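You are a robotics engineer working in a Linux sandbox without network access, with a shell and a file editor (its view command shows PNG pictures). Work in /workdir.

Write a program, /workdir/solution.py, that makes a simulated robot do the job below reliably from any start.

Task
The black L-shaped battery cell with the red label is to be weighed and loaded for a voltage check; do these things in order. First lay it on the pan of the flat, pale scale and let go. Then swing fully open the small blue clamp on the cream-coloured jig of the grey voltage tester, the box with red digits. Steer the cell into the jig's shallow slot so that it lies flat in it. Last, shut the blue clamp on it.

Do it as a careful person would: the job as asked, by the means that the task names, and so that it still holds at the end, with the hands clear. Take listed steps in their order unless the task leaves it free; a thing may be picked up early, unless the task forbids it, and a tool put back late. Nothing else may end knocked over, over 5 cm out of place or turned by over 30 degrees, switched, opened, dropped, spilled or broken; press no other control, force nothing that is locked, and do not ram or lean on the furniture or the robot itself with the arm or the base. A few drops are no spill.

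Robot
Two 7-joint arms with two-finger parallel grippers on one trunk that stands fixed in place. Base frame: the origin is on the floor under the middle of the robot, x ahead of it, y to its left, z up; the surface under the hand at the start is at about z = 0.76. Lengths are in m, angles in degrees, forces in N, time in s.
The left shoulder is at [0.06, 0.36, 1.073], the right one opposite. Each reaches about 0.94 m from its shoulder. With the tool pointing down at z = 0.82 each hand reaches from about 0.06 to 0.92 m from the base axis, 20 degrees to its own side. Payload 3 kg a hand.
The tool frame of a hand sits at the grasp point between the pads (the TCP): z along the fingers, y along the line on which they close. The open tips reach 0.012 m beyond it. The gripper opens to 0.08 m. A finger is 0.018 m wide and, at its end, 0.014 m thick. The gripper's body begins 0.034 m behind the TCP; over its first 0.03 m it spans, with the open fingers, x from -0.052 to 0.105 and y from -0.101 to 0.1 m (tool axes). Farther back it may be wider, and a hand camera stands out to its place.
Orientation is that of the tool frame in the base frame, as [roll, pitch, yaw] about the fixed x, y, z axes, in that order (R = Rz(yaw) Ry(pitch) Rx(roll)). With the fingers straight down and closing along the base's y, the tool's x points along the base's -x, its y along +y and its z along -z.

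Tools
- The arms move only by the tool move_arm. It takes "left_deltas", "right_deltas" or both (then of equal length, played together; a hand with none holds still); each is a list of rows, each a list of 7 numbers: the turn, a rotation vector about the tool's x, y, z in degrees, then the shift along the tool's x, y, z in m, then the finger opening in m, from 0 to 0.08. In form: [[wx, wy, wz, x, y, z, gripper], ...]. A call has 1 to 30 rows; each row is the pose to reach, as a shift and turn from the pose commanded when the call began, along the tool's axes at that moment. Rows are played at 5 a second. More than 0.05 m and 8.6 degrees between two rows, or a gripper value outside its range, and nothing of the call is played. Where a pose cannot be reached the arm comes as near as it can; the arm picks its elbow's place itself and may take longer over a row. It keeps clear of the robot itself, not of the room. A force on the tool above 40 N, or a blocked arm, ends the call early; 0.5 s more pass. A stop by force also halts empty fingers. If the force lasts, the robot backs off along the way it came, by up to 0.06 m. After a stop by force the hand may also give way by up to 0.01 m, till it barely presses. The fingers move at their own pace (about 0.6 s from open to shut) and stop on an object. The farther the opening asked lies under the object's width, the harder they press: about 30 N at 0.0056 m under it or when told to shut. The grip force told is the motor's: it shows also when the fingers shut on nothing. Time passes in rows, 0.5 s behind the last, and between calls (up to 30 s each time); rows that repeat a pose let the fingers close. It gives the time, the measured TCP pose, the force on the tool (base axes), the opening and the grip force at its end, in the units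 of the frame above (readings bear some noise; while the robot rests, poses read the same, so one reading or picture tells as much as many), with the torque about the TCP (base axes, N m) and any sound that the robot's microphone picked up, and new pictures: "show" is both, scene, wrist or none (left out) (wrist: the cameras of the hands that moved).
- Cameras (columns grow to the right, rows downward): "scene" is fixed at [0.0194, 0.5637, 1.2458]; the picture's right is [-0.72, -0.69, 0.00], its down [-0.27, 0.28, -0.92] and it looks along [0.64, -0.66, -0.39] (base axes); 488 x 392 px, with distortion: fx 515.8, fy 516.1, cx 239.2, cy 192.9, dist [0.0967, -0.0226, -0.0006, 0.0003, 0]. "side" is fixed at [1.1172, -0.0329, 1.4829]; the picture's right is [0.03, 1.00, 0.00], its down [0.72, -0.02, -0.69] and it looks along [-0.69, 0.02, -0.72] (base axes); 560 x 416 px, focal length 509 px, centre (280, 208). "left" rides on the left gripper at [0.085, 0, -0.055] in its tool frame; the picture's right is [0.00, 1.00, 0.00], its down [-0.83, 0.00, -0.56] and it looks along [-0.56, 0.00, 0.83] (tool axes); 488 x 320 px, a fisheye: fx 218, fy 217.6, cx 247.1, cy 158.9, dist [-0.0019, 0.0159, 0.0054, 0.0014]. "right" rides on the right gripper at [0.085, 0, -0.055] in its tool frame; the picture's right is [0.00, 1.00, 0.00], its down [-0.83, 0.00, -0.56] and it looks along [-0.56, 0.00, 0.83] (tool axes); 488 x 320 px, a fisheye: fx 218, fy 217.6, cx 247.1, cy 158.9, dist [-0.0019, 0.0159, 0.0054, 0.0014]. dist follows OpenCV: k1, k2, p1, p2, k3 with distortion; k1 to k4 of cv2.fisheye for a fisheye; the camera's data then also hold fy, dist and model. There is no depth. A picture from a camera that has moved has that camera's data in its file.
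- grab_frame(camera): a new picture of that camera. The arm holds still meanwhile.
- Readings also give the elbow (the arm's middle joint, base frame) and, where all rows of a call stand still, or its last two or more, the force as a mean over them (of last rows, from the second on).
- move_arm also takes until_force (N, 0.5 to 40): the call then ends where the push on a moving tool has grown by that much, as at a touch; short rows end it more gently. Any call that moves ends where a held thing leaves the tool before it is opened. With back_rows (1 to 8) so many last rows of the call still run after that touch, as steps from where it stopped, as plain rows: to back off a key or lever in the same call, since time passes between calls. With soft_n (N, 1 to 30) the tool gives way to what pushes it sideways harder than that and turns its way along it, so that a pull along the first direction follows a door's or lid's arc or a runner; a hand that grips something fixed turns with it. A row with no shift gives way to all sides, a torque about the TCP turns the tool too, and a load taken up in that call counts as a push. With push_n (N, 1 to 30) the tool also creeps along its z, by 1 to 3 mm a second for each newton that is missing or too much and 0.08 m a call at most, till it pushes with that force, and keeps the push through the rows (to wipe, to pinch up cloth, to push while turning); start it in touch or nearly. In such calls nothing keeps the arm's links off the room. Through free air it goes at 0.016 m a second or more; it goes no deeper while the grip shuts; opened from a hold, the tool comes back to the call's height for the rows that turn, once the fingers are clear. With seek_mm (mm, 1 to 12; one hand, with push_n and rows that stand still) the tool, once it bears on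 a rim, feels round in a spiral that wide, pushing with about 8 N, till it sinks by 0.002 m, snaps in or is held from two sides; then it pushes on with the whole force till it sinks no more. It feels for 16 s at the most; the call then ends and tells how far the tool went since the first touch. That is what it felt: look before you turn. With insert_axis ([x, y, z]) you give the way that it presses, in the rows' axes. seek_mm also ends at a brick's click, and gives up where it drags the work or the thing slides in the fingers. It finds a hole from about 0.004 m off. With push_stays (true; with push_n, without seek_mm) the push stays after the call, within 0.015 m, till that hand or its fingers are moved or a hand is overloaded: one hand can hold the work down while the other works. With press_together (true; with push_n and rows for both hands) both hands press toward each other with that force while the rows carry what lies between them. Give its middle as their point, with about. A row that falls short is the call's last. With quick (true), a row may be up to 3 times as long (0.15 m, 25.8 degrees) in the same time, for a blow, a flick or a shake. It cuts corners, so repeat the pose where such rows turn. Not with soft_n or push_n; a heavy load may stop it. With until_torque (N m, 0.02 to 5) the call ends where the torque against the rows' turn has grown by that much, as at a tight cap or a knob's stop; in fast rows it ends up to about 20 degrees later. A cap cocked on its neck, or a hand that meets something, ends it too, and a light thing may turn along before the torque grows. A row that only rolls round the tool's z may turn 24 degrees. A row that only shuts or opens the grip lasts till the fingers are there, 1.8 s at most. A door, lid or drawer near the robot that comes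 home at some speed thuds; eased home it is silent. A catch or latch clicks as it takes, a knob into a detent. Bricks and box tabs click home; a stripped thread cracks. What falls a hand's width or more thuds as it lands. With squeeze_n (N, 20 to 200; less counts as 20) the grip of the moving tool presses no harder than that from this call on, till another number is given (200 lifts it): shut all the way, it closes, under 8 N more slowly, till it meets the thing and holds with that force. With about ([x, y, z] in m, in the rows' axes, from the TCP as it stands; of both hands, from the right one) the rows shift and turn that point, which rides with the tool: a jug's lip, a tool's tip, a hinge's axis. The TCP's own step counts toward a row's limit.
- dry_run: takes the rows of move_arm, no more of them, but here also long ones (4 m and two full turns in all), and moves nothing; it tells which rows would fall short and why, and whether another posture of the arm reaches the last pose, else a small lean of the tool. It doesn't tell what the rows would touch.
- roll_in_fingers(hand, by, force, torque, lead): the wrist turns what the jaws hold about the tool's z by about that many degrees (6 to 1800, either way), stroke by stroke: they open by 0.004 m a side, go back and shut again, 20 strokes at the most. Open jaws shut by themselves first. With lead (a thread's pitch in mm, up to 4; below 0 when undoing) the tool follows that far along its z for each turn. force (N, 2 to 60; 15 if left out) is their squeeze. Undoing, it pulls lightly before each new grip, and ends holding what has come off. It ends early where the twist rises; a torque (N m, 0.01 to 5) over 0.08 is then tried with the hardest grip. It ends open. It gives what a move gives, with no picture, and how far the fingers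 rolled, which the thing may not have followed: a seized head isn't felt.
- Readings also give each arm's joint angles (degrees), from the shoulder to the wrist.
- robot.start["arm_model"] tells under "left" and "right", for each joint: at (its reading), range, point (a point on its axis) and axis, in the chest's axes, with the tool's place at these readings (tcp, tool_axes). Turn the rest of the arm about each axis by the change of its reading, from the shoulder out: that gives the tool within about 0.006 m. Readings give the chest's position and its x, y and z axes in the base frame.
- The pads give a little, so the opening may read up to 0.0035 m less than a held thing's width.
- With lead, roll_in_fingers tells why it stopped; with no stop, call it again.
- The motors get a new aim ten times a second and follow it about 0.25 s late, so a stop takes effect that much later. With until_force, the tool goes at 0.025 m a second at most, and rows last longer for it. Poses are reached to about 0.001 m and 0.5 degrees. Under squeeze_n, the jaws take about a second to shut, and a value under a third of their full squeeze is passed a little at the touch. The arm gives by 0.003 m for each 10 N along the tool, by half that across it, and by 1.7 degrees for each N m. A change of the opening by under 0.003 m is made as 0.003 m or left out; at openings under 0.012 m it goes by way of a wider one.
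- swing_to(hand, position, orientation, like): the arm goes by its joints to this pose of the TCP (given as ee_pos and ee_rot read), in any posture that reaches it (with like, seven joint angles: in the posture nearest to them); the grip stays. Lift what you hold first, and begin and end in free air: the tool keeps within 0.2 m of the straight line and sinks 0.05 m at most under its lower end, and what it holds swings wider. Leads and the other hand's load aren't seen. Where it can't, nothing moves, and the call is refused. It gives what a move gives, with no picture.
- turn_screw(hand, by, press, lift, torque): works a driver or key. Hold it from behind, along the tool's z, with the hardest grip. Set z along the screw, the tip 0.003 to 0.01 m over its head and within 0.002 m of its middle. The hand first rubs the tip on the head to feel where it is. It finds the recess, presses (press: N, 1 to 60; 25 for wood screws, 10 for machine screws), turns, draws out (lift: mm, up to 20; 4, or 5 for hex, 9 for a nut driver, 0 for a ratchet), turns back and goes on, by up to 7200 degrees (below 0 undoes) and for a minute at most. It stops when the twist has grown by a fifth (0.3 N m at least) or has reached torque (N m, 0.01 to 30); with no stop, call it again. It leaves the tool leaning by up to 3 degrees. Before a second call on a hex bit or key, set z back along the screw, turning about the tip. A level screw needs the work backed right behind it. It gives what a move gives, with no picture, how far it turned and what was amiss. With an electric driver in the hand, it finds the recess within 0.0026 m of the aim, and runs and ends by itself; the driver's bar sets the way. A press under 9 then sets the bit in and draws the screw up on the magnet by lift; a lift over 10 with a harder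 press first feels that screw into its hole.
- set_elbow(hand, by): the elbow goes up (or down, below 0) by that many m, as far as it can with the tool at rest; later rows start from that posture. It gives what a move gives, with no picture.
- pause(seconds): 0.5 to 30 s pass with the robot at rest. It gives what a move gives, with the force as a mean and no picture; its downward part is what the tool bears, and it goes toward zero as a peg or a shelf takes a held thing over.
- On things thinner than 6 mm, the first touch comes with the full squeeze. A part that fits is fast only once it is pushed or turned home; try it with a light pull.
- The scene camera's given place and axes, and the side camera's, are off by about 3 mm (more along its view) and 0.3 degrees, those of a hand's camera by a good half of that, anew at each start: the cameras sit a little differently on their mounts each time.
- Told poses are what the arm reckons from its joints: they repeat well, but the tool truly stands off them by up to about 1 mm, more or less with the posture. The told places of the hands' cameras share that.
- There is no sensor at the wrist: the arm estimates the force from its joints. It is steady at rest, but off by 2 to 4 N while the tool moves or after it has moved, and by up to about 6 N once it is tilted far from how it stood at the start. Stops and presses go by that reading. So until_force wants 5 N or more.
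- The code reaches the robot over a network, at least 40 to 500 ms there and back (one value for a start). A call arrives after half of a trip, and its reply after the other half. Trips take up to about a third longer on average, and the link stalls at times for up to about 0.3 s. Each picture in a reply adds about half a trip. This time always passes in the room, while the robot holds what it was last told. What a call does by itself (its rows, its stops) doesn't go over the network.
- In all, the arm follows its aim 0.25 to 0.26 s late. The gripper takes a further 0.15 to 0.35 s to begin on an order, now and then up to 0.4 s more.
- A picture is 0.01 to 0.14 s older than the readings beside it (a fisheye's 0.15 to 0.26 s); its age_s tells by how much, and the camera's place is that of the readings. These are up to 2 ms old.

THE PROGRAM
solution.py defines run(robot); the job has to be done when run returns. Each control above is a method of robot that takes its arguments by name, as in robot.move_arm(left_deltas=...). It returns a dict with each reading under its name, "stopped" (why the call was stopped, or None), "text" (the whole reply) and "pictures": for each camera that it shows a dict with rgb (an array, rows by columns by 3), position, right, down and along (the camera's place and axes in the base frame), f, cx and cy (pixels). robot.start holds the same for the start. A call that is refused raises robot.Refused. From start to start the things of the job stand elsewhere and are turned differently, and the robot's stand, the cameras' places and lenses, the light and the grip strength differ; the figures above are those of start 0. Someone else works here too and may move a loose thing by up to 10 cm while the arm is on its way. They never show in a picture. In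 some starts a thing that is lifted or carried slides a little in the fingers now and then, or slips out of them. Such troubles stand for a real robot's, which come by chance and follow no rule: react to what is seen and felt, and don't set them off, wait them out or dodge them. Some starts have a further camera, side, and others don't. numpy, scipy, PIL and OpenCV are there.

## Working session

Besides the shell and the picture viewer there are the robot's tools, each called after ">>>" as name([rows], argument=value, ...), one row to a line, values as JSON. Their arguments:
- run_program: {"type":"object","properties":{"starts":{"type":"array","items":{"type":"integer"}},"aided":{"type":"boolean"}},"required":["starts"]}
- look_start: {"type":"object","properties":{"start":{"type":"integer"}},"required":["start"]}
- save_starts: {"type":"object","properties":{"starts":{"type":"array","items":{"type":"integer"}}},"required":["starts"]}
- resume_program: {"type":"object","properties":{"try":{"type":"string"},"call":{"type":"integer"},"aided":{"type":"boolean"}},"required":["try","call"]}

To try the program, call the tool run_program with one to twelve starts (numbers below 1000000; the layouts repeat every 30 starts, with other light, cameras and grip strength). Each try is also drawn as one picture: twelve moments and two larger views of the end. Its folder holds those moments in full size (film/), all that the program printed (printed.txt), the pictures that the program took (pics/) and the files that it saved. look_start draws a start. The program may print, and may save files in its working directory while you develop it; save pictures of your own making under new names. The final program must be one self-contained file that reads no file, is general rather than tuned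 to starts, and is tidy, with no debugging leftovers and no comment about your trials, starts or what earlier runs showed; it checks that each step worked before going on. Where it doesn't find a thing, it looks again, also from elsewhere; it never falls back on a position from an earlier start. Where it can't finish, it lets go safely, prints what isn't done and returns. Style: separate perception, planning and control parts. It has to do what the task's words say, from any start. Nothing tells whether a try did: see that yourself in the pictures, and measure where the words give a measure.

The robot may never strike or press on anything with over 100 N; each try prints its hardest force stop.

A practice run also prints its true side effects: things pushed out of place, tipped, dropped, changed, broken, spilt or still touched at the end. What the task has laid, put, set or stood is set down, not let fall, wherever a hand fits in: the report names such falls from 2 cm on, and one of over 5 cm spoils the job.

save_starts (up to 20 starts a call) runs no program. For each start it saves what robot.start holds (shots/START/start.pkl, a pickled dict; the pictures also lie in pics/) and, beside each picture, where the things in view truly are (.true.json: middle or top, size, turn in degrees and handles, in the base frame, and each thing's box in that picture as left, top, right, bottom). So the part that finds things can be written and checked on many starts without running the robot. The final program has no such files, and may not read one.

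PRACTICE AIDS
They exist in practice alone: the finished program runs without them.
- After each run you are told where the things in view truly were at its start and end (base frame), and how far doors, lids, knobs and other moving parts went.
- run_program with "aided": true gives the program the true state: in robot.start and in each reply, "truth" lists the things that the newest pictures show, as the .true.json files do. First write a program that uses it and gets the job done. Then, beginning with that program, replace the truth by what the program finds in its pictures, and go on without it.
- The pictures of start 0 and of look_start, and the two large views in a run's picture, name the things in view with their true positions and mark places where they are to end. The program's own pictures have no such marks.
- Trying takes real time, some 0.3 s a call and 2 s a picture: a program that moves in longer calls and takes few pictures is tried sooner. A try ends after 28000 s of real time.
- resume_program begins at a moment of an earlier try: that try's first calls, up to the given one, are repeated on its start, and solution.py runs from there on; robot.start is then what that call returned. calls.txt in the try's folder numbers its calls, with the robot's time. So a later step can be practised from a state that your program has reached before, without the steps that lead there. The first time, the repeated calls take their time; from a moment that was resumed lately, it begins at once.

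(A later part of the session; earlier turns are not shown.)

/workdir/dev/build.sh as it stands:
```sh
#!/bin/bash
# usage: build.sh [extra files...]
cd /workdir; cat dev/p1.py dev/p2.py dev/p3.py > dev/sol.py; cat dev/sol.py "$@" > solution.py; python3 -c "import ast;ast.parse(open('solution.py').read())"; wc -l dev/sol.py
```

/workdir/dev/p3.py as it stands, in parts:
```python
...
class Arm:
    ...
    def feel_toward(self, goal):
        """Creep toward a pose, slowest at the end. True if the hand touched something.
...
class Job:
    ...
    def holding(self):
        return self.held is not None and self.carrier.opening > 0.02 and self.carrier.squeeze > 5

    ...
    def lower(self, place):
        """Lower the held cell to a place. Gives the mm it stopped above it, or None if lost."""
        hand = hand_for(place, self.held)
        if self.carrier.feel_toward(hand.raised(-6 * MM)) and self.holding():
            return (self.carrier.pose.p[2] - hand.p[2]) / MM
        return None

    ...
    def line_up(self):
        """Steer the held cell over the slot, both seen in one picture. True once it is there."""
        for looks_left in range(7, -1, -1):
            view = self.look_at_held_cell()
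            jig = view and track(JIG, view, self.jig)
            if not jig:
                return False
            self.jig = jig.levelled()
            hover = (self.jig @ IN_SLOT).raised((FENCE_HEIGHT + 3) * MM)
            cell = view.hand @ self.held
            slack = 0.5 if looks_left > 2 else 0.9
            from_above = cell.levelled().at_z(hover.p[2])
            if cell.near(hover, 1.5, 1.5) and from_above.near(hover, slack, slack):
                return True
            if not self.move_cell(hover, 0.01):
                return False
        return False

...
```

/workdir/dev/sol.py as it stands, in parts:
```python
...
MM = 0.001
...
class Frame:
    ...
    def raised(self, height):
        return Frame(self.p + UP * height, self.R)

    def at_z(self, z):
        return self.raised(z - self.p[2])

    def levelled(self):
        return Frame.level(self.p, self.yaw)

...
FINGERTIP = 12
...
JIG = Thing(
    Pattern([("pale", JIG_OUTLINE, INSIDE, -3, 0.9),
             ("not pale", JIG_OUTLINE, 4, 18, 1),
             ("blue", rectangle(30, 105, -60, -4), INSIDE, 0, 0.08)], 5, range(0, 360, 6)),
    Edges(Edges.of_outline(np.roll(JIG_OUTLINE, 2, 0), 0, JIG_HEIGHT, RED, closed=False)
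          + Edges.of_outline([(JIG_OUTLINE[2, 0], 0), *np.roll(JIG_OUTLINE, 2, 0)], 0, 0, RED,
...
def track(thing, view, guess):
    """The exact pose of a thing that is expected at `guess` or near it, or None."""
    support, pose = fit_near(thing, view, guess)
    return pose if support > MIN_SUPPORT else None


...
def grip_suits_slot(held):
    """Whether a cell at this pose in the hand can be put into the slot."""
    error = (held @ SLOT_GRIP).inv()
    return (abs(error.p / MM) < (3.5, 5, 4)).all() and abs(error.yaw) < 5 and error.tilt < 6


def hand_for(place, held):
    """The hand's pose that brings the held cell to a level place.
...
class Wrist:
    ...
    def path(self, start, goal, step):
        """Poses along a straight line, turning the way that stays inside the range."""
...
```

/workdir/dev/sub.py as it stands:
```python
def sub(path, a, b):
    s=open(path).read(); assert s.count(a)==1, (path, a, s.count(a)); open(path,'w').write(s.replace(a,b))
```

View /workdir/dev/rect.png

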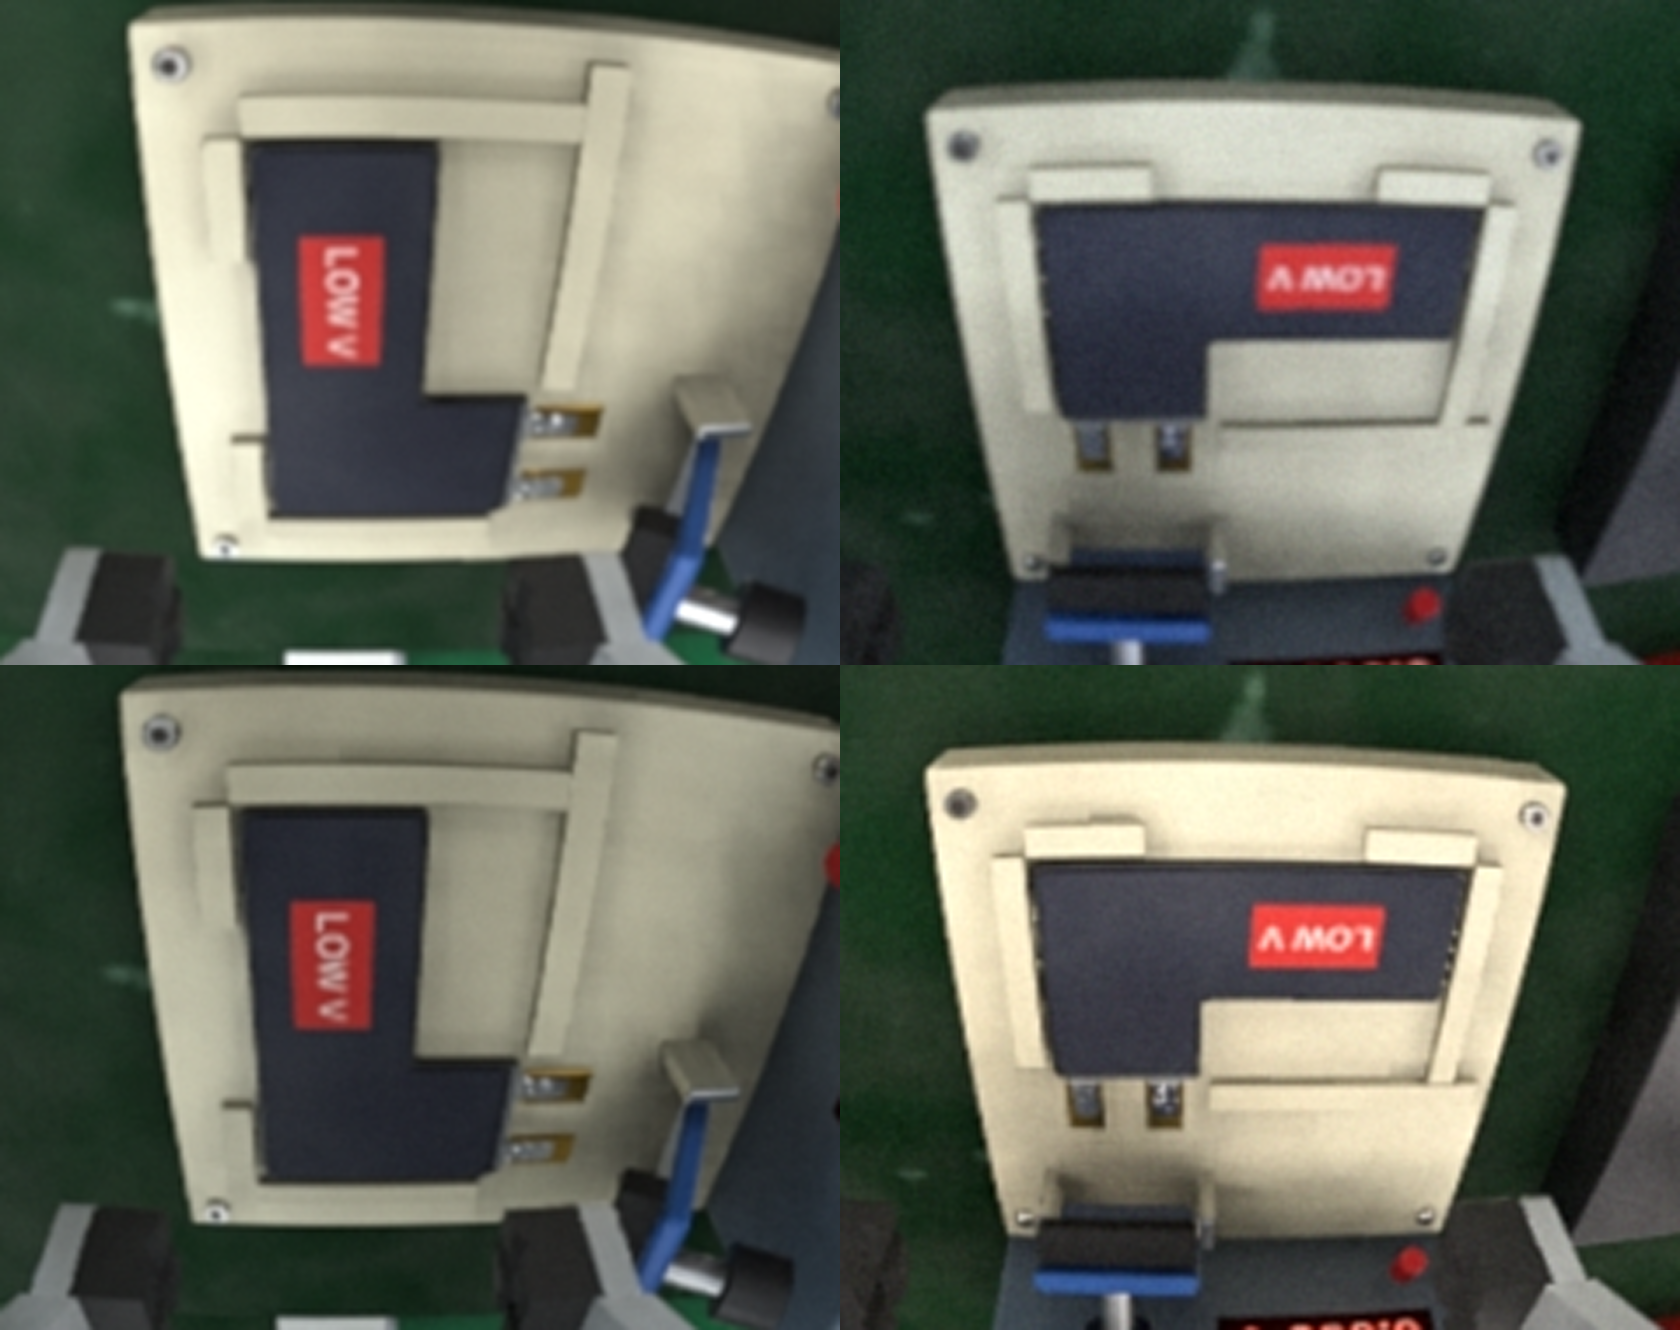

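```bash
cd /workdir && grep -v "measure_mount" runs/024_start66/log.txt | cut -c1-215 | sed -n '/cl61xx/,$p;/> try_loading/,/< put_aside/p' | grep -v "^< track held" | sed -n 8,90p
```

```text
   #63 look left v12 [705.1 284.9 816.4 y-90.8 t0.3]
< track_lying_cell [717.9 274.9 777.9 y-90.7 t0.0] -> [718.2 274.5 778.2 y-90.6 t0.0] (0.4s)
   #64 t130.6 l n2 g0.046  [705.9 284.  814.3] [-179.6   -0.1   89.7] F [ 0.6  0.2 -0.3] op 0.0461 0.1 q [ -1  38   9 103  -8  39 -78]  
   #65 t134.8 l n19 g0.046 {'until_force': 6} [706.1 283.9 790.3] [179.8   0.2  89.2] F [ 0.5 -1.8  1.3] op 0.0461 0.5 q [ -1  41   8 103  -9  36 -78] row 18 (left hand): F changed by as much as  
   #66 t135.9 l n2 g0.046  [706.2 284.  790.3] [179.8   0.2  89.2] F [ 0.8 -1.8  1.2] op 0.0461 0.2 q [ -1  41   8 103  -9  36 -78]  
   #67 t138.0 l n5 g0.0 {'squeeze_n': 25} [706.2 284.  790.5] [179.8   0.2  89.2] F [ 0.5 -1.7  0.5] op 0.0351 22.9 q [ -1  41   8 103  -9  36 -78]  
   #68 t139.2 l n2 g0.0  [705.9 283.8 803.4] [179.8   0.2  89.2] F [ 0.2 -1.6 -1.6] op 0.0351 22.9 q [ -2  40   9 104  -9  37 -79]  
   #69 look left v13 [706.0 283.8 803.6 y-90.8 t0.3]
< track_held_cell [9.3 12.1 -12.4 y0.2 t0.3] -> [718.7 274.1 791.3 y-91.3 t0.3] (0.5s)
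< pick -> True (1.4s)
   #70 t142.8 l n7 g0.0  [497.1 284.2 803.4] [179.8   0.4  89.3] F [ 1.1 -0.6 -0.3] op 0.0351 22.6 q [ -3  16  11 147  -9  17 -74]  
   #71 t144.1 l n4 g0.0  [463.  203.7 804.5] [179.7   0.4  90.5] F [ 0.2 -0.5 -0.1] op 0.0113 0.0 q [  6  15  12 150 -11  16 -61] row 3 (left hand): the held thing left the t 
> give_back
   #72 t145.8 l n5 g0.0  [463.1 203.9 804.5] [179.7   0.5  90.5] F [ 1.  -0.7  0.4] op 0.0 23.3 q [  6  15  12 150 -10  16 -61]  
   #73 t147.9 l n5 g0.046  [463.1 203.9 804.5] [179.7   0.5  90.5] F [ 1.  -0.8  0.4] op 0.0464 0.0 q [  6  15  12 150 -11  16 -61]  
   #74 t149.4 l n4 g0.046  [462.4 203.9 874.9] [179.7   0.5  90.5] F [ 0.5 -0.5 -0.6] op 0.0464 0.0 q [  3   2  18 151  -1  27 -68]  
< give_back -> False (0.0s)
< try_loading -> False (1.4s)
> try_loading
> pick
> find_cell_again
   #75 t151.1 l n5 g0.08  [462.3 203.8 999.8] [179.8   0.1  90.5] F [ 0.8 -0.8 -0.9] op 0.08 0.0 q [  5 -15  16 146   6  48 -72]  
   #76 look left v14 [462.3 203.8 999.5 y-89.4 t0.2]
< find cell 18 -> [496.6 248.1 777.8 y-87.2 t0.0] (0.3s)
< find cell 0 -> [498.3 243.1 759.7 y-89.2 t0.0] (0.3s)
< find_cell [700.2 274.9 777.5 y-0.5 t0.0] [649.6 -80.7 778.5 y0.2 t0.0] -> [498.3 243.1 759.7 y-89.2 t0.0] (0.6s)
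< find_cell_again -> None (0.7s)
< choose_grip [498.3 243.1 759.7 y-89.2 t0.0] -> 0
   #77 t154.0 l n3 g0.046  [485.9 252.8 999.9] [-179.8    0.    90.9] F [-1.7 -2.2 -0.5] op 0.0548 0.1 q [  2 -13  12 144   4  49 -78]  
   #78 t155.7 l n5 g0.046  [485.8 252.4 851.8] [179.9  -0.3  90.8] F [-0.3 -0.4 -1.5] op 0.0449 0.1 q [  1   7  12 149  -4  24 -72]  
   #79 look left v15 [485.9 252.4 852.0 y-89.2 t0.2]
< track_lying_cell [498.3 243.1 759.7 y-89.2 t0.0] -> [497.6 242.6 759.9 y-90.4 t0.0] (0.4s)
   #80 t158.4 l n3 g0.046  [485.5 252.1 797.9] [-179.9    0.    89.3] F [0.5 0.2 0.5] op 0.0449 0.0 q [  3  17  10 148 -10  16 -69]  
   #81 look left v16 [485.4 252.1 798.0 y-90.6 t0.1]
< track_lying_cell [497.6 242.6 759.9 y-90.4 t0.0] -> [497.7 241.9 759.8 y-90.5 t0.0] (0.5s)
   #82 t160.9 l n2 g0.046  [485.4 252.4 796. ] [-179.9    0.    89.4] F [-0.1  1.2 -0.8] op 0.0449 0.1 q [  3  17   9 148 -10  16 -69]  
   #83 t164.9 l n19 g0.046 {'until_force': 6} [485.8 250.9 772.3] [-179.9    0.    89.4] F [-0.4  0.4 -0.3] op 0.0449 0.0 q [  5  22   7 147 -12  12 -67] row 16 (left hand): F changed by as much as  
   #84 t166.1 l n2 g0.046  [485.8 250.9 772.3] [-179.9    0.    89.4] F [-0.7  0.1 -0.2] op 0.0449 0.0 q [  5  22   7 146 -12  12 -67]  
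   #85 t168.3 l n5 g0.0 {'squeeze_n': 25} [485.8 250.9 772.3] [180.    0.   89.8] F [ 0.5 -0.6 -1. ] op 0.0351 23.4 q [  5  22   7 147 -12  12 -67]  
   #86 t169.8 l n4 g0.0  [485.  250.8 804.5] [-179.9    0.    89.9] F [-0.7 -1.8 -1.1] op 0.0351 23.6 q [  2  16  10 148  -9  17 -69]  
   #87 look left v17 [485.0 250.8 804.3 y-90.1 t0.1]
< track_held_cell [9.0 11.9 -12.5 y-0.3 t0.0] -> [497.7 241.3 791.9 y-90.2 t0.1] (0.6s)
< pick -> True (2.2s)
   #88 t172.7 l n3 g0.0  [457.  179.7 803.8] [-179.9    0.    89.8] F [-0.6  0.2 -0.8] op 0.0351 23.6 q [ 10  16  12 148 -11  17 -58]  
   #89 t174.2 l n4 g0.0  [453.5  86.7 803.7] [179.7  -0.2  90.1] F [0.7 0.1 0.9] op 0.0351 24.0 q [ 20  20  12 140 -13  20 -45]  
   #90 t175.7 l n4 g0.0  [476.9 -16.2 804.3] [179.9   0.   90.4] F [-0.6  0.5 -3. ] op 0.0351 23.9 q [ 28  29  13 124 -14  28 -38]  
   #91 t177.1 l n3 g0.0  [501.9 -76.  804.4] [-179.8   -0.2   90.5] F [-0.2 -0.6 -1.3] op 0.0351 23.1 q [ 31  36  14 110 -14  35 -36]  
   #92 t178.8 l n5 g0.0  [636.8 -70.9 803.6] [-180.     0.    90.4] F [ 0.2  0.1 -0.7] op 0.0351 23.8 q [ 27  51  12  83 -13  48 -46]  
   #93 look left v18 [636.6 -71.1 803.9 y-89.6 t0.0]
< track_held_cell [9.5 12.8 -12.4 y-0.1 t0.1] -> [649.8 -80.2 790.1 y-89.5 t5.5] (0.8s)
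> line_up
   #94 look left v19 [636.6 -71.1 803.9 y-89.6 t0.0]
< track_held_cell [9.2 13.1 -13.8 y0.1 t5.5] -> [649.8 -80.2 790.1 y-89.5 t5.4] (0.8s)
< track jig [649.6 -80.7 778.5 y0.2 t0.0] -> [650.3 -80.0 777.8 y0.0 t0.4] (0.2s)
   #95 t183.6 l n2 g0.0  [637.6 -69.8 798.5] [-179.9    5.2   89.9] F [-0.6 -0.7  0. ] op 0.0351 23.7 q [ 24  51  15  86 -11  42 -49]  
   #96 look left v20 [637.7 -69.6 798.3 y-90.2 t5.2]
< track_held_cell [9.2 13.1 -13.8 y0.1 t5.4] -> [650.4 -80.1 784.7 y-90.5 t1.1] (0.5s)
< track jig [650.3 -80.0 777.8 y0.0 t0.0] -> [650.1 -80.3 777.6 y0.1 t0.4] (0.2s)
   #97 t186.4 l n2 g0.0  [637.3 -71.7 804.1] [-179.9    0.2   90.3] F [ 0.3 -1.3  0.3] op 0.0351 23.3 q [ 27  51  13  83 -13  48 -46]  
   #98 look left v21 [637.4 -71.5 803.8 y-89.7 t0.2]
< track_held_cell [9.1 12.7 -14.5 y-0.3 t6.3] -> [650.3 -80.6 789.8 y-89.7 t5.5] (0.8s)
< track jig [650.1 -80.3 777.6 y0.1 t0.0] -> [650.4 -80.2 777.7 y0.0 t0.4] (0.2s)
   #99 t189.7 l n2 g0.0  [637.1 -69.3 798.1] [179.8   5.9  90.2] F [ 1.4 -0.5 -2. ] op 0.0351 23.5 q [ 23  50  15  87 -11  41 -49]  
   #100 look left v22 [637.0 -69.3 797.9 y-89.8 t5.9]
< track_held_cell [9.2 12.9 -14.0 y0.0 t5.7] -> [649.9 -79.5 784.6 y-90.0 t1.3] (0.5s)
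< track jig [650.4 -80.2 777.7 y0.0 t0.0] -> [649.8 -80.2 777.7 y0.1 t0.7] (0.2s)
   #101 t192.5 l n2 g0.0  [637.2 -71.5 804.2] [-179.8   -0.1   90.3] F [-0.1 -1.6 -1.3] op 0.0351 23.7 q [ 27  51  13  82 -13  48 -46]  
   #102 look left v23 [637.4 -71.4 804.2 y-89.7 t0.2]
< track_held_cell [8.8 12.8 -14.3 y-0.2 t7.2] -> [650.4 -80.6 790.5 y-89.7 t6.0] (0.5s)
< track jig [649.8 -80.2 777.7 y0.1 t0.0] -> [650.4 -80.1 777.7 y-0.0 t0.3] (0.2s)
   #103 t195.3 l n2 g0.0  [637.2 -70.2 798. ] [-179.9    5.4   89.7] F [ 0.3 -0.9  1.4] op 0.0351 23.7 q [ 23  51  15  86 -11  42 -50]  
   #104 look left v24 [637.2 -70.1 797.9 y-90.3 t5.9]
< track_held_cell [9.3 13.0 -13.7 y-0.0 t5.9] -> [650.2 -80.6 784.5 y-90.5 t1.6] (0.5s)
< track jig [650.4 -80.1 777.7 y-0.0 t0.0] -> [650.0 -80.4 777.4 y0.1 t0.6] (0.2s)
   #105 t198.1 l n2 g0.0  [637.3 -71.1 805.8] [-179.8   -0.1   90.7] F [ 1.3  0.  -1.1] op 0.0351 23.4 q [ 27  51  12  82 -13  48 -46]  
   #106 look left v25 [637.0 -71.3 805.6 y-89.3 t0.3]
< track_held_cell [9.0 13.0 -14.4 y-0.3 t7.4] -> [650.2 -80.1 791.6 y-89.4 t6.4] (0.6s)
< track jig [650.0 -80.4 777.4 y0.1 t0.0] -> [650.4 -80.0 777.8 y0.0 t0.4] (0.2s)
   #107 t201.0 l n2 g0.0  [637.8 -71.  803.9] [-180.    -0.3   89.8] F [ 0.9 -0.2 -0.1] op 0.0351 24.0 q [ 27  51  12  82 -13  48 -46]  
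   #108 look left v26 [637.6 -71.2 804.1 y-90.3 t0.4]
< track_held_cell [8.9 13.1 -13.9 y-0.1 t6.3] -> [650.7 -80.2 790.2 y-90.1 t5.8] (0.8s)
< track jig [650.4 -80.0 777.8 y0.0 t0.0] -> [650.3 -79.9 777.6 y-0.0 t0.4] (0.2s)
   #109 t204.0 l n2 g0.0  [637.7 -69.5 797.6] [-179.7    5.8   90. ] F [ 0.7 -0.7 -1.5] op 0.0351 23.4 q [ 23  51  16  86 -10  42 -50]  
```

```bash
cd /workdir && grep -v "measure_mount" runs/024_start66/log.txt | cut -c1-235 | sed -n '/> put_aside/,/< find_cell_again/p' | grep -v "^< track held"; grep -v "measure_mount" runs/024_start66/log.txt | cut -c1-215 | sed -n '/> swing_clamp/,$p' | tail -22 | head -14
```

```text
> put_aside
   #110 t205.1 l n2 g0.0  [637.3 -69.8 804.2] [-179.4    5.3   90. ] F [ 0.2 -2.  -2. ] op 0.0351 23.8 q [ 23  50  16  86 -10  43 -50]  
   #111 t206.8 l n5 g0.0  [501.  -75.9 804.5] [-179.7    5.5   90. ] F [ 1.6 -0.2 -0.4] op 0.0351 23.7 q [ 28  36  16 114 -10  29 -41]  
   #112 look left v27 [501.2 -75.8 804.3 y-90.0 t5.5]
< track_held_cell [9.0 13.1 -13.9 y0.2 t5.4] -> [514.3 -86.1 790.3 y-89.9 t1.8] (0.5s)
   #113 t212.8 l n19 g0.0 {'until_force': 6} [501.1 -76.7 776.3] [179.9   0.2  89.9] F [0.5 0.3 3.8] op 0.0351 23.5 q [ 33  39  11 110 -14  32 -36]  
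< lower [514.0 -86.0 760.0 y-90.0 t0.0] -> None (0.0s)
> give_back
   #114 t214.5 l n5 g0.0  [501.1 -76.8 776. ] [179.9   0.2  89.9] F [ 0.4 -0.5  3.2] op 0.0351 23.1 q [ 33  40  11 110 -14  32 -36]  
   #115 t216.9 l n11 g0.0 {'until_force': 6} [500.9 -76.5 773. ] [179.9   0.1  89.9] F [-0.7  0.   3. ] op 0.0351 22.8 q [ 33  40  11 110 -14  32 -36] row 9 (left hand): F changed by as much as w 
   #116 t218.8 l n5 g0.046  [500.9 -76.5 773. ] [179.9   0.   89.9] F [-0.8 -0.2  2.4] op 0.0461 0.0 q [ 33  40  11 110 -14  32 -36]  
   #117 t220.3 l n4 g0.046  [500.8 -76.7 842.8] [179.9   0.1  89.9] F [ 0.6  0.  -1. ] op 0.0461 0.2 q [ 31  32  14 112 -12  38 -38]  
< give_back -> False (0.0s)
< put_aside -> False (0.6s)
< try_loading -> False (9.9s)
> try_loading
> pick
> find_cell_again
   #118 t222.0 l n5 g0.08  [ 500.1  -77.  1000.4] [179.9   0.1  89.9] F [1.5 0.1 0.5] op 0.08 0.0 q [ 29  17  18 108  -6  56 -41]  
   #119 look left v28 [500.1 -77.1 1000.1 y-90.1 t0.1]
< find cell 18 -> [513.7 -76.7 777.7 y-88.6 t0.0] (0.3s)
< find cell 0 -> [513.3 -84.6 759.7 y-89.8 t0.0] (0.3s)
< find_cell [700.2 274.9 777.5 y-0.5 t0.0] [650.3 -79.9 777.6 y-0.0 t0.0] -> [513.3 -84.6 759.7 y-89.8 t0.0] (0.6s)
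< find_cell_again -> None (0.7s)
> swing_clamp
   #153 t284.0 r n4 g0.04  [ 729.3 -111.3  883.4] [179.9   0.3 179.9] F [-1.7  0.4 -1.4] op 0.0397 0.1 q [20 41  0 86  0 52 20]  
   #154 t285.1 r n2 g0.04  [ 728.3 -111.2  858.6] [-179.9   -0.2 -179.6] F [-1.7  0.8 -1. ] op 0.0397 0.0 q [20 43  0 86  0 51 20]  
   #155 t289.0 r n16 g0.04 {'until_force': 6} [ 728.8 -111.   837.4] [-179.9   -0.2 -179.6] F [-1.2  0.6 -0.2] op 0.0397 0.0 q [20 46  0 86  0 49 20]  
   #156 t292.5 r n5 g0.0 {'squeeze_n': 20} [ 729.  -111.1  836.5] [-180.     0.  -179.6] F [-1.   1.2 -1.1] op 0.0177 18.5 q [20 46  0 86  0 49 20]  
   #157 t295.6 r n12 g0.0  [ 688.4 -111.   819.5] [180.    0.5 179.9] F [ 8.5  1.8 -0.2] op 0.0177 18.2 q [22 41  0 98  0 41 22]  
   #158 t298.8 r n5 g0.04  [ 688.2 -111.   818.5] [180.    0.4 179.8] F [ 0.4  0.3 -0.3] op 0.0397 0.0 q [22 41  0 97  0 41 22]  
   #159 t300.3 r n4 g0.04  [ 684.8 -111.   888. ] [-179.9    0.2  179.9] F [-1.2  0.7 -2.2] op 0.0397 0.0 q [22 34  0 98  0 48 22]  
   #160 t301.4 r n2 g0.04  [ 688.4 -110.6  888. ] [-179.9    0.2  179.8] F [-1.5  1.  -1.7] op 0.0397 0.0 q [22 34  0 97  0 48 22]  
< swing_clamp 61.0 0 -> None (0.0s)
   #161 t302.9 r n4 g0.08  [ 687.7 -111.1 1000.5] [-179.9    0.2  179.8] F [-1.1  0.8 -0.8] op 0.0798 0.0 q [21 26  0 94  0 61 22]  
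   #162 t304.2 r n3 g0.08  [ 639.6 -101.5 1000. ] [ 179.6    0.1 -179.7] F [-0.5  0.7 -0.6] op 0.0798 0.0 q [ 23  18   1 104   0  57  24]  
   #163 t305.9 r n5 g0.08  [ 639.7 -100.3  878.5] [-179.9    0.1 -179.7] F [-0.7  1.3  0.1] op 0.0798 0.0 q [ 23  29   1 108  -1  43  25]  
   #164 look right v40 [639.7 -100.3 878.5 y0.3 t0.1]
```

```bash
cd /workdir && python3 - <<'EOF'
import sys; sys.path.insert(0,'dev')
from sub import sub
sub('dev/p3.py','''            jig = view and track(JIG, view, self.jig)
            if not jig:
                return False
            self.jig = jig.levelled()
            hover''','''            jig = view and track(JIG, view, self.jig)
            if not (jig and grip_suits_slot(self.held)):
                return False
            self.jig = jig.levelled()
            hover''')
sub('dev/p3.py','''        hand = hand_for(place, self.held)
        if self.carrier.feel_toward(hand.raised(-6 * MM)) and self.holding():
''','''        hand = hand_for(place, self.held)
        tips_down = min(hand.p[2], place.p[2] + FINGERTIP * MM)
        if self.carrier.feel_toward(hand.at_z(tips_down - 6 * MM)) and self.holding():
''')
EOF
dev/build.sh dev/dbg.py
```

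```text
1192 dev/sol.py
```

>>> run_program(starts=[73,74,75,76,77,78,79,80,81,82,83,84])

```text
start 73: the program ran to its end; ended at 248 s after 109 calls; force stops 0; side effects: none; picture: runs/025_start73/film.png
truly, at the start (base frame, m): red-flagged battery cell middle [0.431, 0.212, 0.762], turned -134.0 degrees; small steel-top scale pan top [0.718, 0.175, 0.778], turned -90.0 degrees; blue tester clamp middle [0.698, -0.211, 0.796], turned to -0.0 degrees (shut 0.0, open 62.0); tester jig top [0.65, -0.18, 0.778], turned -90.0 degrees; gauge zero key middle [0.619, 0.0, 0.921], slid to -0.0 (shut 0.0, open 0.002); cell tabs middle [0.436, 0.164, 0.762], turned to -0.0 degrees (shut 0.0, open 20.0); small steel-top scale tare button middle [0.614, 0.12, 0.779], slid to -0.0 (shut 0.0, open 0.002); orange gauge lifter middle [0.638, 0.025, 0.828], slid to -0.0 (shut 0.0, open 0.02); small steel-top scale middle [0.7, 0.175, 0.769], turned -90.0 degrees; thickness gauge middle [0.675, 0.0, 0.855], turned -90.0 degrees; battery cell middle [0.425, -0.575, 0.862], turned -88.0 degrees; battery cell middle [0.524, -0.573, 0.862], turned -89.0 degrees; cell tabs middle [0.463, -0.605, 0.863], turned to 17.4 degrees (shut 0.0, open 20.0); battery cell middle [0.326, -0.578, 0.862], turned -89.0 degrees; cell tabs middle [0.562, -0.603, 0.863], turned to 17.4 degrees (shut 0.0, open 20.0); cell tabs middle [0.364, -0.607, 0.863], turned to 17.4 degrees (shut 0.0, open 20.0)
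truly, at the end (base frame, m): red-flagged battery cell middle [0.65, -0.18, 0.78], turned -90.0 degrees; small steel-top scale pan top [0.718, 0.175, 0.778], turned -90.0 degrees; blue tester clamp middle [0.698, -0.211, 0.796], turned to 0.8 degrees (shut 0.0, open 62.0); tester jig top [0.65, -0.18, 0.778], turned -90.0 degrees; cell tabs middle [0.364, -0.607, 0.863], turned to 17.4 degrees (shut 0.0, open 20.0); battery cell middle [0.326, -0.578, 0.862], turned -89.0 degrees; battery cell middle [0.425, -0.575, 0.862], turned -88.0 degrees; cell tray middle [0.426, -0.637, 0.861], turned -89.0 degrees; battery cell middle [0.329, -0.701, 0.862], turned -89.0 degrees; cell tabs middle [0.463, -0.605, 0.863], turned to 17.4 degrees (shut 0.0, open 20.0); cell tabs middle [0.367, -0.731, 0.863], turned to 12.7 degrees (shut 0.0, open 20.0); battery cell middle [0.524, -0.573, 0.862], turned -89.0 degrees; battery cell middle [0.527, -0.697, 0.862], turned -89.0 degrees; cell tabs middle [0.562, -0.603, 0.863], turned to 17.4 degrees (shut 0.0, open 20.0); cell tray middle [0.425, -0.637, 0.785], turned -89.0 degrees; cell tabs middle [0.565, -0.727, 0.863], turned to 16.5 degrees (shut 0.0, open 20.0)
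truly, parts that move: blue tester clamp turns from 0 (shut) to 62 (open) degrees: -0 at the start, -0 to 62 on the way, 0.8 at the end; gauge zero key slides from 0 (shut) to 2 (open) mm: -0 at the start, -0 to -0 on the way, -0 at the end; cell tabs turns from 0 (shut) to 20 (open) degrees: -0 at the start, -0 to -0 on the way, -0 at the end; small steel-top scale tare button slides from 0 (shut) to 2 (open) mm: -0 at the start, -0 to -0 on the way, -0 at the end; orange gauge lifter slides from 0 (shut) to 20 (open) mm: -0 at the start, -0 to -0 on the way, -0 at the end; cell tabs turns from 0 (shut) to 20 (open) degrees: 17.4 at the start, 17.4 to 17.4 on the way, 17.4 at the end; cell tabs turns from 0 (shut) to 20 (open) degrees: 17.4 at the start, 17.4 to 17.4 on the way, 17.4 at the end; cell tabs turns from 0 (shut) to 20 (open) degrees: 17.4 at the start, 17.4 to 17.4 on the way, 17.4 at the end
Done: find the cell, the scale and the jig
Done: lay the cell on the scale
Done: open the clamp
Done: lay the cell in the slot
Done: shut the clamp on the cell

start 74: the program ran to its end; ended at 266 s after 146 calls; force stops 0; side effects: none; picture: runs/025_start74/film.png
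truly, at the start (base frame, m): red-flagged battery cell middle [0.365, -0.113, 0.762], turned -119.0 degrees; small steel-top scale pan top [0.718, 0.275, 0.778], turned -90.0 degrees; blue tester clamp middle [0.698, -0.111, 0.796], turned to -0.0 degrees (shut 0.0, open 62.0); tester jig top [0.65, -0.08, 0.778], turned -90.0 degrees; battery cell middle [0.524, -0.473, 0.862], turned -89.0 degrees; gauge zero key middle [0.62, 0.1, 0.921], slid to -0.0 (shut 0.0, open 0.002); battery cell middle [0.425, -0.475, 0.862], turned -88.0 degrees; cell tabs middle [0.463, -0.505, 0.863], turned to 17.4 degrees (shut 0.0, open 20.0); cell tabs middle [0.562, -0.503, 0.863], turned to 17.4 degrees (shut 0.0, open 20.0); cell tabs middle [0.364, -0.507, 0.863], turned to 17.4 degrees (shut 0.0, open 20.0); cell tray middle [0.426, -0.537, 0.861], turned -89.0 degrees; battery cell middle [0.326, -0.478, 0.862], turned -89.0 degrees; cell tray middle [0.426, -0.537, 0.852], turned -89.0 degrees; orange gauge lifter middle [0.638, 0.125, 0.828], slid to -0.0 (shut 0.0, open 0.02); cell tray middle [0.426, -0.537, 0.842], turned -89.0 degrees; cell tabs middle [0.383, -0.158, 0.762], turned to -0.0 degrees (shut 0.0, open 20.0)
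truly, at the end (base frame, m): red-flagged battery cell middle [0.65, -0.08, 0.78], turned -90.0 degrees; small steel-top scale pan top [0.718, 0.275, 0.778], turned -90.0 degrees; blue tester clamp middle [0.698, -0.111, 0.796], turned to 0.8 degrees (shut 0.0, open 62.0); tester jig top [0.65, -0.08, 0.778], turned -90.0 degrees; cell tabs middle [0.367, -0.631, 0.863], turned to 12.7 degrees (shut 0.0, open 20.0); battery cell middle [0.329, -0.601, 0.862], turned -89.0 degrees; cell tabs middle [0.364, -0.507, 0.863], turned to 17.4 degrees (shut 0.0, open 20.0); cell tray middle [0.426, -0.537, 0.861], turned -89.0 degrees; cell tray middle [0.426, -0.537, 0.852], turned -89.0 degrees; battery cell middle [0.326, -0.478, 0.862], turned -89.0 degrees; cell tray middle [0.426, -0.537, 0.842], turned -89.0 degrees; battery cell middle [0.425, -0.475, 0.862], turned -88.0 degrees; cell tabs middle [0.463, -0.505, 0.863], turned to 17.4 degrees (shut 0.0, open 20.0); battery cell middle [0.527, -0.597, 0.862], turned -89.0 degrees; cell tray middle [0.426, -0.537, 0.833], turned -89.0 degrees; cell tray middle [0.426, -0.537, 0.823], turned -89.0 degrees
truly, parts that move: blue tester clamp turns from 0 (shut) to 62 (open) degrees: -0 at the start, -0 to 62 on the way, 0.8 at the end; gauge zero key slides from 0 (shut) to 2 (open) mm: -0 at the start, -0 to -0 on the way, -0 at the end; cell tabs turns from 0 (shut) to 20 (open) degrees: 17.4 at the start, 17.4 to 17.4 on the way, 17.4 at the end; cell tabs turns from 0 (shut) to 20 (open) degrees: 17.4 at the start, 17.4 to 17.4 on the way, 17.4 at the end; cell tabs turns from 0 (shut) to 20 (open) degrees: 17.4 at the start, 17.4 to 17.4 on the way, 17.4 at the end; orange gauge lifter slides from 0 (shut) to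 20 (open) mm: -0 at the start, -0 to -0 on the way, -0 at the end; cell tabs turns from 0 (shut) to 20 (open) degrees: -0 at the start, -0 to -0 on the way, -0 at the end; tester power switch turns from -22 (shut) to 22 (open) degrees: 22 at the start, 22 to 22 on the way, 22 at the end
Done: find the cell, the scale and the jig
Done: lay the cell on the scale
Done: open the clamp
Done: lay the cell in the slot
Done: shut the clamp on the cell

start 75: the program ran to its end; ended at 220 s after 115 calls; force stops 0; side effects: none; picture: runs/025_start75/film.png
truly, at the start (base frame, m): red-flagged battery cell middle [0.379, -0.021, 0.762], turned 170.0 degrees; small steel-top scale pan top [0.718, 0.225, 0.778], turned -90.0 degrees; blue tester clamp middle [0.698, -0.161, 0.796], turned to -0.0 degrees (shut 0.0, open 62.0); tester jig top [0.65, -0.13, 0.778], turned -90.0 degrees; gauge zero key middle [0.62, 0.05, 0.921], slid to -0.0 (shut 0.0, open 0.002); orange gauge lifter middle [0.638, 0.075, 0.828], slid to -0.0 (shut 0.0, open 0.02); thickness gauge middle [0.675, 0.05, 0.855], turned -90.0 degrees; small steel-top scale tare button middle [0.614, 0.17, 0.779], slid to -0.0 (shut 0.0, open 0.002); small steel-top scale middle [0.7, 0.225, 0.769], turned -90.0 degrees; tester power switch middle [0.737, -0.078, 0.801], turned to 22.0 degrees (shut -22.0, open 22.0); line breaker middle [0.917, -0.045, 0.82], turned to 22.0 degrees (shut -22.0, open 22.0); reject bin middle [0.95, 0.1, 0.79], turned -90.0 degrees; battery cell middle [0.524, -0.523, 0.862], turned -89.0 degrees; recheck bin middle [0.95, 0.25, 0.79], turned -90.0 degrees; battery cell middle [0.425, -0.525, 0.862], turned -88.0 degrees; cell tabs middle [0.342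, -0.053, 0.762], turned to -0.0 degrees (shut 0.0, open 20.0)
truly, at the end (base frame, m): red-flagged battery cell middle [0.65, -0.129, 0.78], turned -90.0 degrees; small steel-top scale pan top [0.718, 0.225, 0.778], turned -90.0 degrees; blue tester clamp middle [0.698, -0.161, 0.796], turned to 0.8 degrees (shut 0.0, open 62.0); tester jig top [0.65, -0.13, 0.778], turned -90.0 degrees; battery cell middle [0.329, -0.651, 0.862], turned -89.0 degrees; cell tabs middle [0.364, -0.557, 0.863], turned to 17.4 degrees (shut 0.0, open 20.0); cell tabs middle [0.367, -0.681, 0.863], turned to 12.7 degrees (shut 0.0, open 20.0); cell tray middle [0.426, -0.587, 0.861], turned -89.0 degrees; battery cell middle [0.326, -0.528, 0.862], turned -89.0 degrees; cell tray middle [0.426, -0.587, 0.852], turned -89.0 degrees; battery cell middle [0.425, -0.525, 0.862], turned -88.0 degrees; cell tabs middle [0.463, -0.555, 0.863], turned to 17.4 degrees (shut 0.0, open 20.0); cell tray middle [0.426, -0.587, 0.842], turned -89.0 degrees; cell tray middle [0.426, -0.587, 0.833], turned -89.0 degrees; cell tray middle [0.426, -0.587, 0.823], turned -89.0 degrees; battery cell middle [0.527, -0.647, 0.862], turned -89.0 degrees
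truly, parts that move: blue tester clamp turns from 0 (shut) to 62 (open) degrees: -0 at the start, -0 to 62 on the way, 0.8 at the end; gauge zero key slides from 0 (shut) to 2 (open) mm: -0 at the start, -0 to -0 on the way, -0 at the end; orange gauge lifter slides from 0 (shut) to 20 (open) mm: -0 at the start, -0 to -0 on the way, -0 at the end; small steel-top scale tare button slides from 0 (shut) to 2 (open) mm: -0 at the start, -0 to -0 on the way, -0 at the end; tester power switch turns from -22 (shut) to 22 (open) degrees: 22 at the start, 22 to 22 on the way, 22 at the end; line breaker turns from -22 (shut) to 22 (open) degrees: 22 at the start, 22 to 22 on the way, 22 at the end; cell tabs turns from 0 (shut) to 20 (open) degrees: -0 at the start, -1.3 to 0.4 on the way, -0.1 at the end; cell tabs turns from 0 (shut) to 20 (open) degrees: -0 at the start, -0 to -0 on the way, -0 at the end
Done: find the cell, the scale and the jig
Done: lay the cell on the scale
Done: open the clamp
Done: lay the cell in the slot
Done: shut the clamp on the cell

start 76: the program ran to its end; ended at 381 s after 173 calls; force stops 0; side effects: none; picture: runs/025_start76/film.png
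truly, at the start (base frame, m): red-flagged battery cell middle [0.484, -0.168, 0.762], turned 129.0 degrees; small steel-top scale pan top [0.718, 0.225, 0.778], turned -90.0 degrees; blue tester clamp middle [0.698, -0.161, 0.796], turned to -0.0 degrees (shut 0.0, open 62.0); tester jig top [0.65, -0.13, 0.778], turned -90.0 degrees; gauge zero key middle [0.62, 0.05, 0.921], slid to -0.0 (shut 0.0, open 0.002); orange gauge lifter middle [0.638, 0.075, 0.828], slid to -0.0 (shut 0.0, open 0.02); small steel-top scale tare button middle [0.614, 0.17, 0.779], slid to -0.0 (shut 0.0, open 0.002); thickness gauge middle [0.675, 0.05, 0.855], turned -90.0 degrees; battery cell middle [0.524, -0.523, 0.862], turned -89.0 degrees; cell tabs middle [0.436, -0.168, 0.762], turned to -0.0 degrees (shut 0.0, open 20.0); battery cell middle [0.425, -0.525, 0.862], turned -88.0 degrees; small steel-top scale middle [0.7, 0.225, 0.769], turned -90.0 degrees; cell tabs middle [0.463, -0.555, 0.863], turned to 17.4 degrees (shut 0.0, open 20.0); cell tabs middle [0.562, -0.553, 0.863], turned to 17.4 degrees (shut 0.0, open 20.0); cell tabs middle [0.364, -0.557, 0.863], turned to 17.4 degrees (shut 0.0, open 20.0); battery cell middle [0.326, -0.528, 0.862], turned -89.0 degrees
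truly, at the end (base frame, m): red-flagged battery cell middle [0.65, -0.13, 0.78], turned -90.0 degrees; small steel-top scale pan top [0.718, 0.225, 0.778], turned -90.0 degrees; blue tester clamp middle [0.698, -0.161, 0.796], turned to 0.8 degrees (shut 0.0, open 62.0); tester jig top [0.65, -0.13, 0.778], turned -90.0 degrees; battery cell middle [0.329, -0.651, 0.862], turned -89.0 degrees; cell tabs middle [0.364, -0.557, 0.863], turned to 17.4 degrees (shut 0.0, open 20.0); cell tabs middle [0.367, -0.681, 0.863], turned to 12.7 degrees (shut 0.0, open 20.0); cell tray middle [0.426, -0.587, 0.861], turned -89.0 degrees; battery cell middle [0.326, -0.528, 0.862], turned -89.0 degrees; cell tray middle [0.426, -0.587, 0.852], turned -89.0 degrees; battery cell middle [0.425, -0.525, 0.862], turned -88.0 degrees; cell tabs middle [0.463, -0.555, 0.863], turned to 17.4 degrees (shut 0.0, open 20.0); cell tray middle [0.426, -0.587, 0.842], turned -89.0 degrees; cell tray middle [0.426, -0.587, 0.833], turned -89.0 degrees; cell tray middle [0.426, -0.587, 0.823], turned -89.0 degrees; battery cell middle [0.527, -0.647, 0.862], turned -89.0 degrees
truly, parts that move: blue tester clamp turns from 0 (shut) to 62 (open) degrees: -0 at the start, -0 to 62 on the way, 0.8 at the end; gauge zero key slides from 0 (shut) to 2 (open) mm: -0 at the start, -0 to -0 on the way, -0 at the end; orange gauge lifter slides from 0 (shut) to 20 (open) mm: -0 at the start, -0 to -0 on the way, -0 at the end; small steel-top scale tare button slides from 0 (shut) to 2 (open) mm: -0 at the start, -0 to -0 on the way, -0 at the end; cell tabs turns from 0 (shut) to 20 (open) degrees: -0 at the start, -0 to -0 on the way, -0 at the end; cell tabs turns from 0 (shut) to 20 (open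) degrees: 17.4 at the start, 17.4 to 17.4 on the way, 17.4 at the end; cell tabs turns from 0 (shut) to 20 (open) degrees: 17.4 at the start, 17.4 to 17.4 on the way, 17.4 at the end; cell tabs turns from 0 (shut) to 20 (open) degrees: 17.4 at the start, 17.4 to 17.4 on the way, 17.4 at the end
Done: find the cell, the scale and the jig
Done: lay the cell on the scale
Done: open the clamp
Done: lay the cell in the slot
Done: shut the clamp on the cell

start 77: the program ran to its end; ended at 275 s after 137 calls; force stops 0; side effects: none; picture: runs/025_start77/film.png
truly, at the start (base frame, m): red-flagged battery cell middle [0.445, -0.021, 0.762], turned 99.0 degrees; small steel-top scale pan top [0.718, 0.225, 0.778], turned -90.0 degrees; blue tester clamp middle [0.698, -0.161, 0.796], turned to -0.0 degrees (shut 0.0, open 62.0); tester jig top [0.65, -0.13, 0.778], turned -90.0 degrees; gauge zero key middle [0.62, 0.05, 0.921], slid to -0.0 (shut 0.0, open 0.002); orange gauge lifter middle [0.638, 0.075, 0.828], slid to -0.0 (shut 0.0, open 0.02); small steel-top scale tare button middle [0.614, 0.17, 0.779], slid to -0.0 (shut 0.0, open 0.002); thickness gauge middle [0.675, 0.05, 0.855], turned -90.0 degrees; battery cell middle [0.524, -0.523, 0.862], turned -89.0 degrees; cell tabs middle [0.403, 0.003, 0.762], turned to -0.0 degrees (shut 0.0, open 20.0); small steel-top scale middle [0.7, 0.225, 0.769], turned -90.0 degrees; cell tabs middle [0.562, -0.553, 0.863], turned to 17.4 degrees (shut 0.0, open 20.0); battery cell middle [0.425, -0.525, 0.862], turned -88.0 degrees; cell tabs middle [0.463, -0.555, 0.863], turned to 17.4 degrees (shut 0.0, open 20.0); tester power switch middle [0.737, -0.078, 0.801], turned to 22.0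 degrees (shut -22.0, open 22.0); cell tray middle [0.426, -0.587, 0.861], turned -89.0 degrees
truly, at the end (base frame, m): red-flagged battery cell middle [0.65, -0.129, 0.78], turned -90.0 degrees; small steel-top scale pan top [0.718, 0.225, 0.778], turned -90.0 degrees; blue tester clamp middle [0.698, -0.161, 0.796], turned to 0.8 degrees (shut 0.0, open 62.0); tester jig top [0.65, -0.13, 0.778], turned -90.0 degrees; battery cell middle [0.329, -0.651, 0.862], turned -89.0 degrees; cell tabs middle [0.364, -0.557, 0.863], turned to 17.4 degrees (shut 0.0, open 20.0); cell tabs middle [0.367, -0.681, 0.863], turned to 12.7 degrees (shut 0.0, open 20.0); cell tray middle [0.426, -0.587, 0.861], turned -89.0 degrees; battery cell middle [0.326, -0.528, 0.862], turned -89.0 degrees; battery cell middle [0.425, -0.525, 0.862], turned -88.0 degrees; cell tabs middle [0.463, -0.555, 0.863], turned to 17.4 degrees (shut 0.0, open 20.0); battery cell middle [0.527, -0.647, 0.862], turned -89.0 degrees; battery cell middle [0.524, -0.523, 0.862], turned -89.0 degrees; cell tray middle [0.426, -0.587, 0.795], turned -89.0 degrees; cell tray middle [0.425, -0.587, 0.785], turned -89.0 degrees; battery cell middle [0.427, -0.853, 0.877], turned -91.0 degrees
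truly, parts that move: blue tester clamp turns from 0 (shut) to 62 (open) degrees: -0 at the start, -0 to 62 on the way, 0.8 at the end; gauge zero key slides from 0 (shut) to 2 (open) mm: -0 at the start, -0 to -0 on the way, -0 at the end; orange gauge lifter slides from 0 (shut) to 20 (open) mm: -0 at the start, -0 to -0 on the way, -0 at the end; small steel-top scale tare button slides from 0 (shut) to 2 (open) mm: -0 at the start, -0 to -0 on the way, -0 at the end; cell tabs turns from 0 (shut) to 20 (open) degrees: -0 at the start, -0 to -0 on the way, -0 at the end; cell tabs turns from 0 (shut) to 20 (open) degrees: 17.4 at the start, 17.4 to 17.4 on the way, 17.4 at the end; cell tabs turns from 0 (shut) to 20 (open) degrees: 17.4 at the start, 17.4 to 17.4 on the way, 17.4 at the end; tester power switch turns from -22 (shut) to 22 (open) degrees: 22 at the start, 22 to 22 on the way, 22 at the end
Done: find the cell, the scale and the jig
Done: lay the cell on the scale
Done: open the clamp
Done: lay the cell in the slot
Done: shut the clamp on the cell

start 78: the program ran to its end; ended at 205 s after 109 calls; force stops 0; side effects: none; picture: runs/025_start78/film.png
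truly, at the start (base frame, m): red-flagged battery cell middle [0.438, 0.258, 0.762], turned -171.0 degrees; small steel-top scale pan top [0.768, 0.225, 0.778], turned -90.0 degrees; blue tester clamp middle [0.748, -0.161, 0.796], turned to -0.0 degrees (shut 0.0, open 62.0); tester jig top [0.7, -0.13, 0.778], turned -90.0 degrees; gauge zero key middle [0.67, 0.05, 0.921], slid to -0.0 (shut 0.0, open 0.002); small steel-top scale tare button middle [0.664, 0.17, 0.779], slid to -0.0 (shut 0.0, open 0.002); orange gauge lifter middle [0.688, 0.075, 0.828], slid to -0.0 (shut 0.0, open 0.02); small steel-top scale middle [0.75, 0.225, 0.769], turned -90.0 degrees; thickness gauge middle [0.725, 0.05, 0.855], turned -90.0 degrees; cell tabs middle [0.414, 0.216, 0.762], turned to -0.0 degrees (shut 0.0, open 20.0); battery cell middle [0.574, -0.523, 0.862], turned -89.0 degrees; tester power switch middle [0.787, -0.078, 0.801], turned to 22.0 degrees (shut -22.0, open 22.0); cell tabs middle [0.612, -0.553, 0.863], turned to 17.4 degrees (shut 0.0, open 20.0); battery cell middle [0.475, -0.525, 0.862], turned -88.0 degrees; cell tabs middle [0.513, -0.555, 0.863], turned to 17.4 degrees (shut 0.0, open 20.0); red air valve middle [0.994, -0.18, 0.953], turned to 0.0 degrees (shut 0.0, open 90.0)
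truly, at the end (base frame, m): red-flagged battery cell middle [0.701, -0.13, 0.78], turned -90.0 degrees; small steel-top scale pan top [0.768, 0.225, 0.778], turned -90.0 degrees; blue tester clamp middle [0.748, -0.161, 0.796], turned to 0.8 degrees (shut 0.0, open 62.0); tester jig top [0.7, -0.13, 0.778], turned -90.0 degrees; battery cell middle [0.379, -0.651, 0.862], turned -89.0 degrees; cell tabs middle [0.414, -0.557, 0.863], turned to 17.4 degrees (shut 0.0, open 20.0); cell tabs middle [0.417, -0.681, 0.863], turned to 12.7 degrees (shut 0.0, open 20.0); battery cell middle [0.376, -0.528, 0.862], turned -89.0 degrees; cell tray middle [0.476, -0.587, 0.861], turned -89.0 degrees; battery cell middle [0.475, -0.525, 0.862], turned -88.0 degrees; cell tray middle [0.476, -0.587, 0.852], turned -89.0 degrees; cell tray middle [0.476, -0.587, 0.842], turned -89.0 degrees; cell tabs middle [0.513, -0.555, 0.863], turned to 17.4 degrees (shut 0.0, open 20.0); cell tray middle [0.476, -0.587, 0.833], turned -89.0 degrees; cell tray middle [0.476, -0.587, 0.823], turned -89.0 degrees; cell tray middle [0.476, -0.587, 0.814], turned -89.0 degrees
truly, parts that move: blue tester clamp turns from 0 (shut) to 62 (open) degrees: -0 at the start, -0 to 62 on the way, 0.8 at the end; gauge zero key slides from 0 (shut) to 2 (open) mm: -0 at the start, -0 to -0 on the way, -0 at the end; small steel-top scale tare button slides from 0 (shut) to 2 (open) mm: -0 at the start, -0 to -0 on the way, -0 at the end; orange gauge lifter slides from 0 (shut) to 20 (open) mm: -0 at the start, -0 to -0 on the way, -0 at the end; cell tabs turns from 0 (shut) to 20 (open) degrees: -0 at the start, -0 to -0 on the way, -0 at the end; tester power switch turns from -22 (shut) to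 22 (open) degrees: 22 at the start, 22 to 22 on the way, 22 at the end; cell tabs turns from 0 (shut) to 20 (open) degrees: 17.4 at the start, 17.4 to 17.4 on the way, 17.4 at the end; cell tabs turns from 0 (shut) to 20 (open) degrees: 17.4 at the start, 17.4 to 17.4 on the way, 17.4 at the end
Done: find the cell, the scale and the jig
Done: lay the cell on the scale
Done: open the clamp
Done: lay the cell in the slot
Done: shut the clamp on the cell

start 79: the program ran to its end; ended at 210 s after 110 calls; force stops 0; side effects: none; picture: runs/025_start79/film.png
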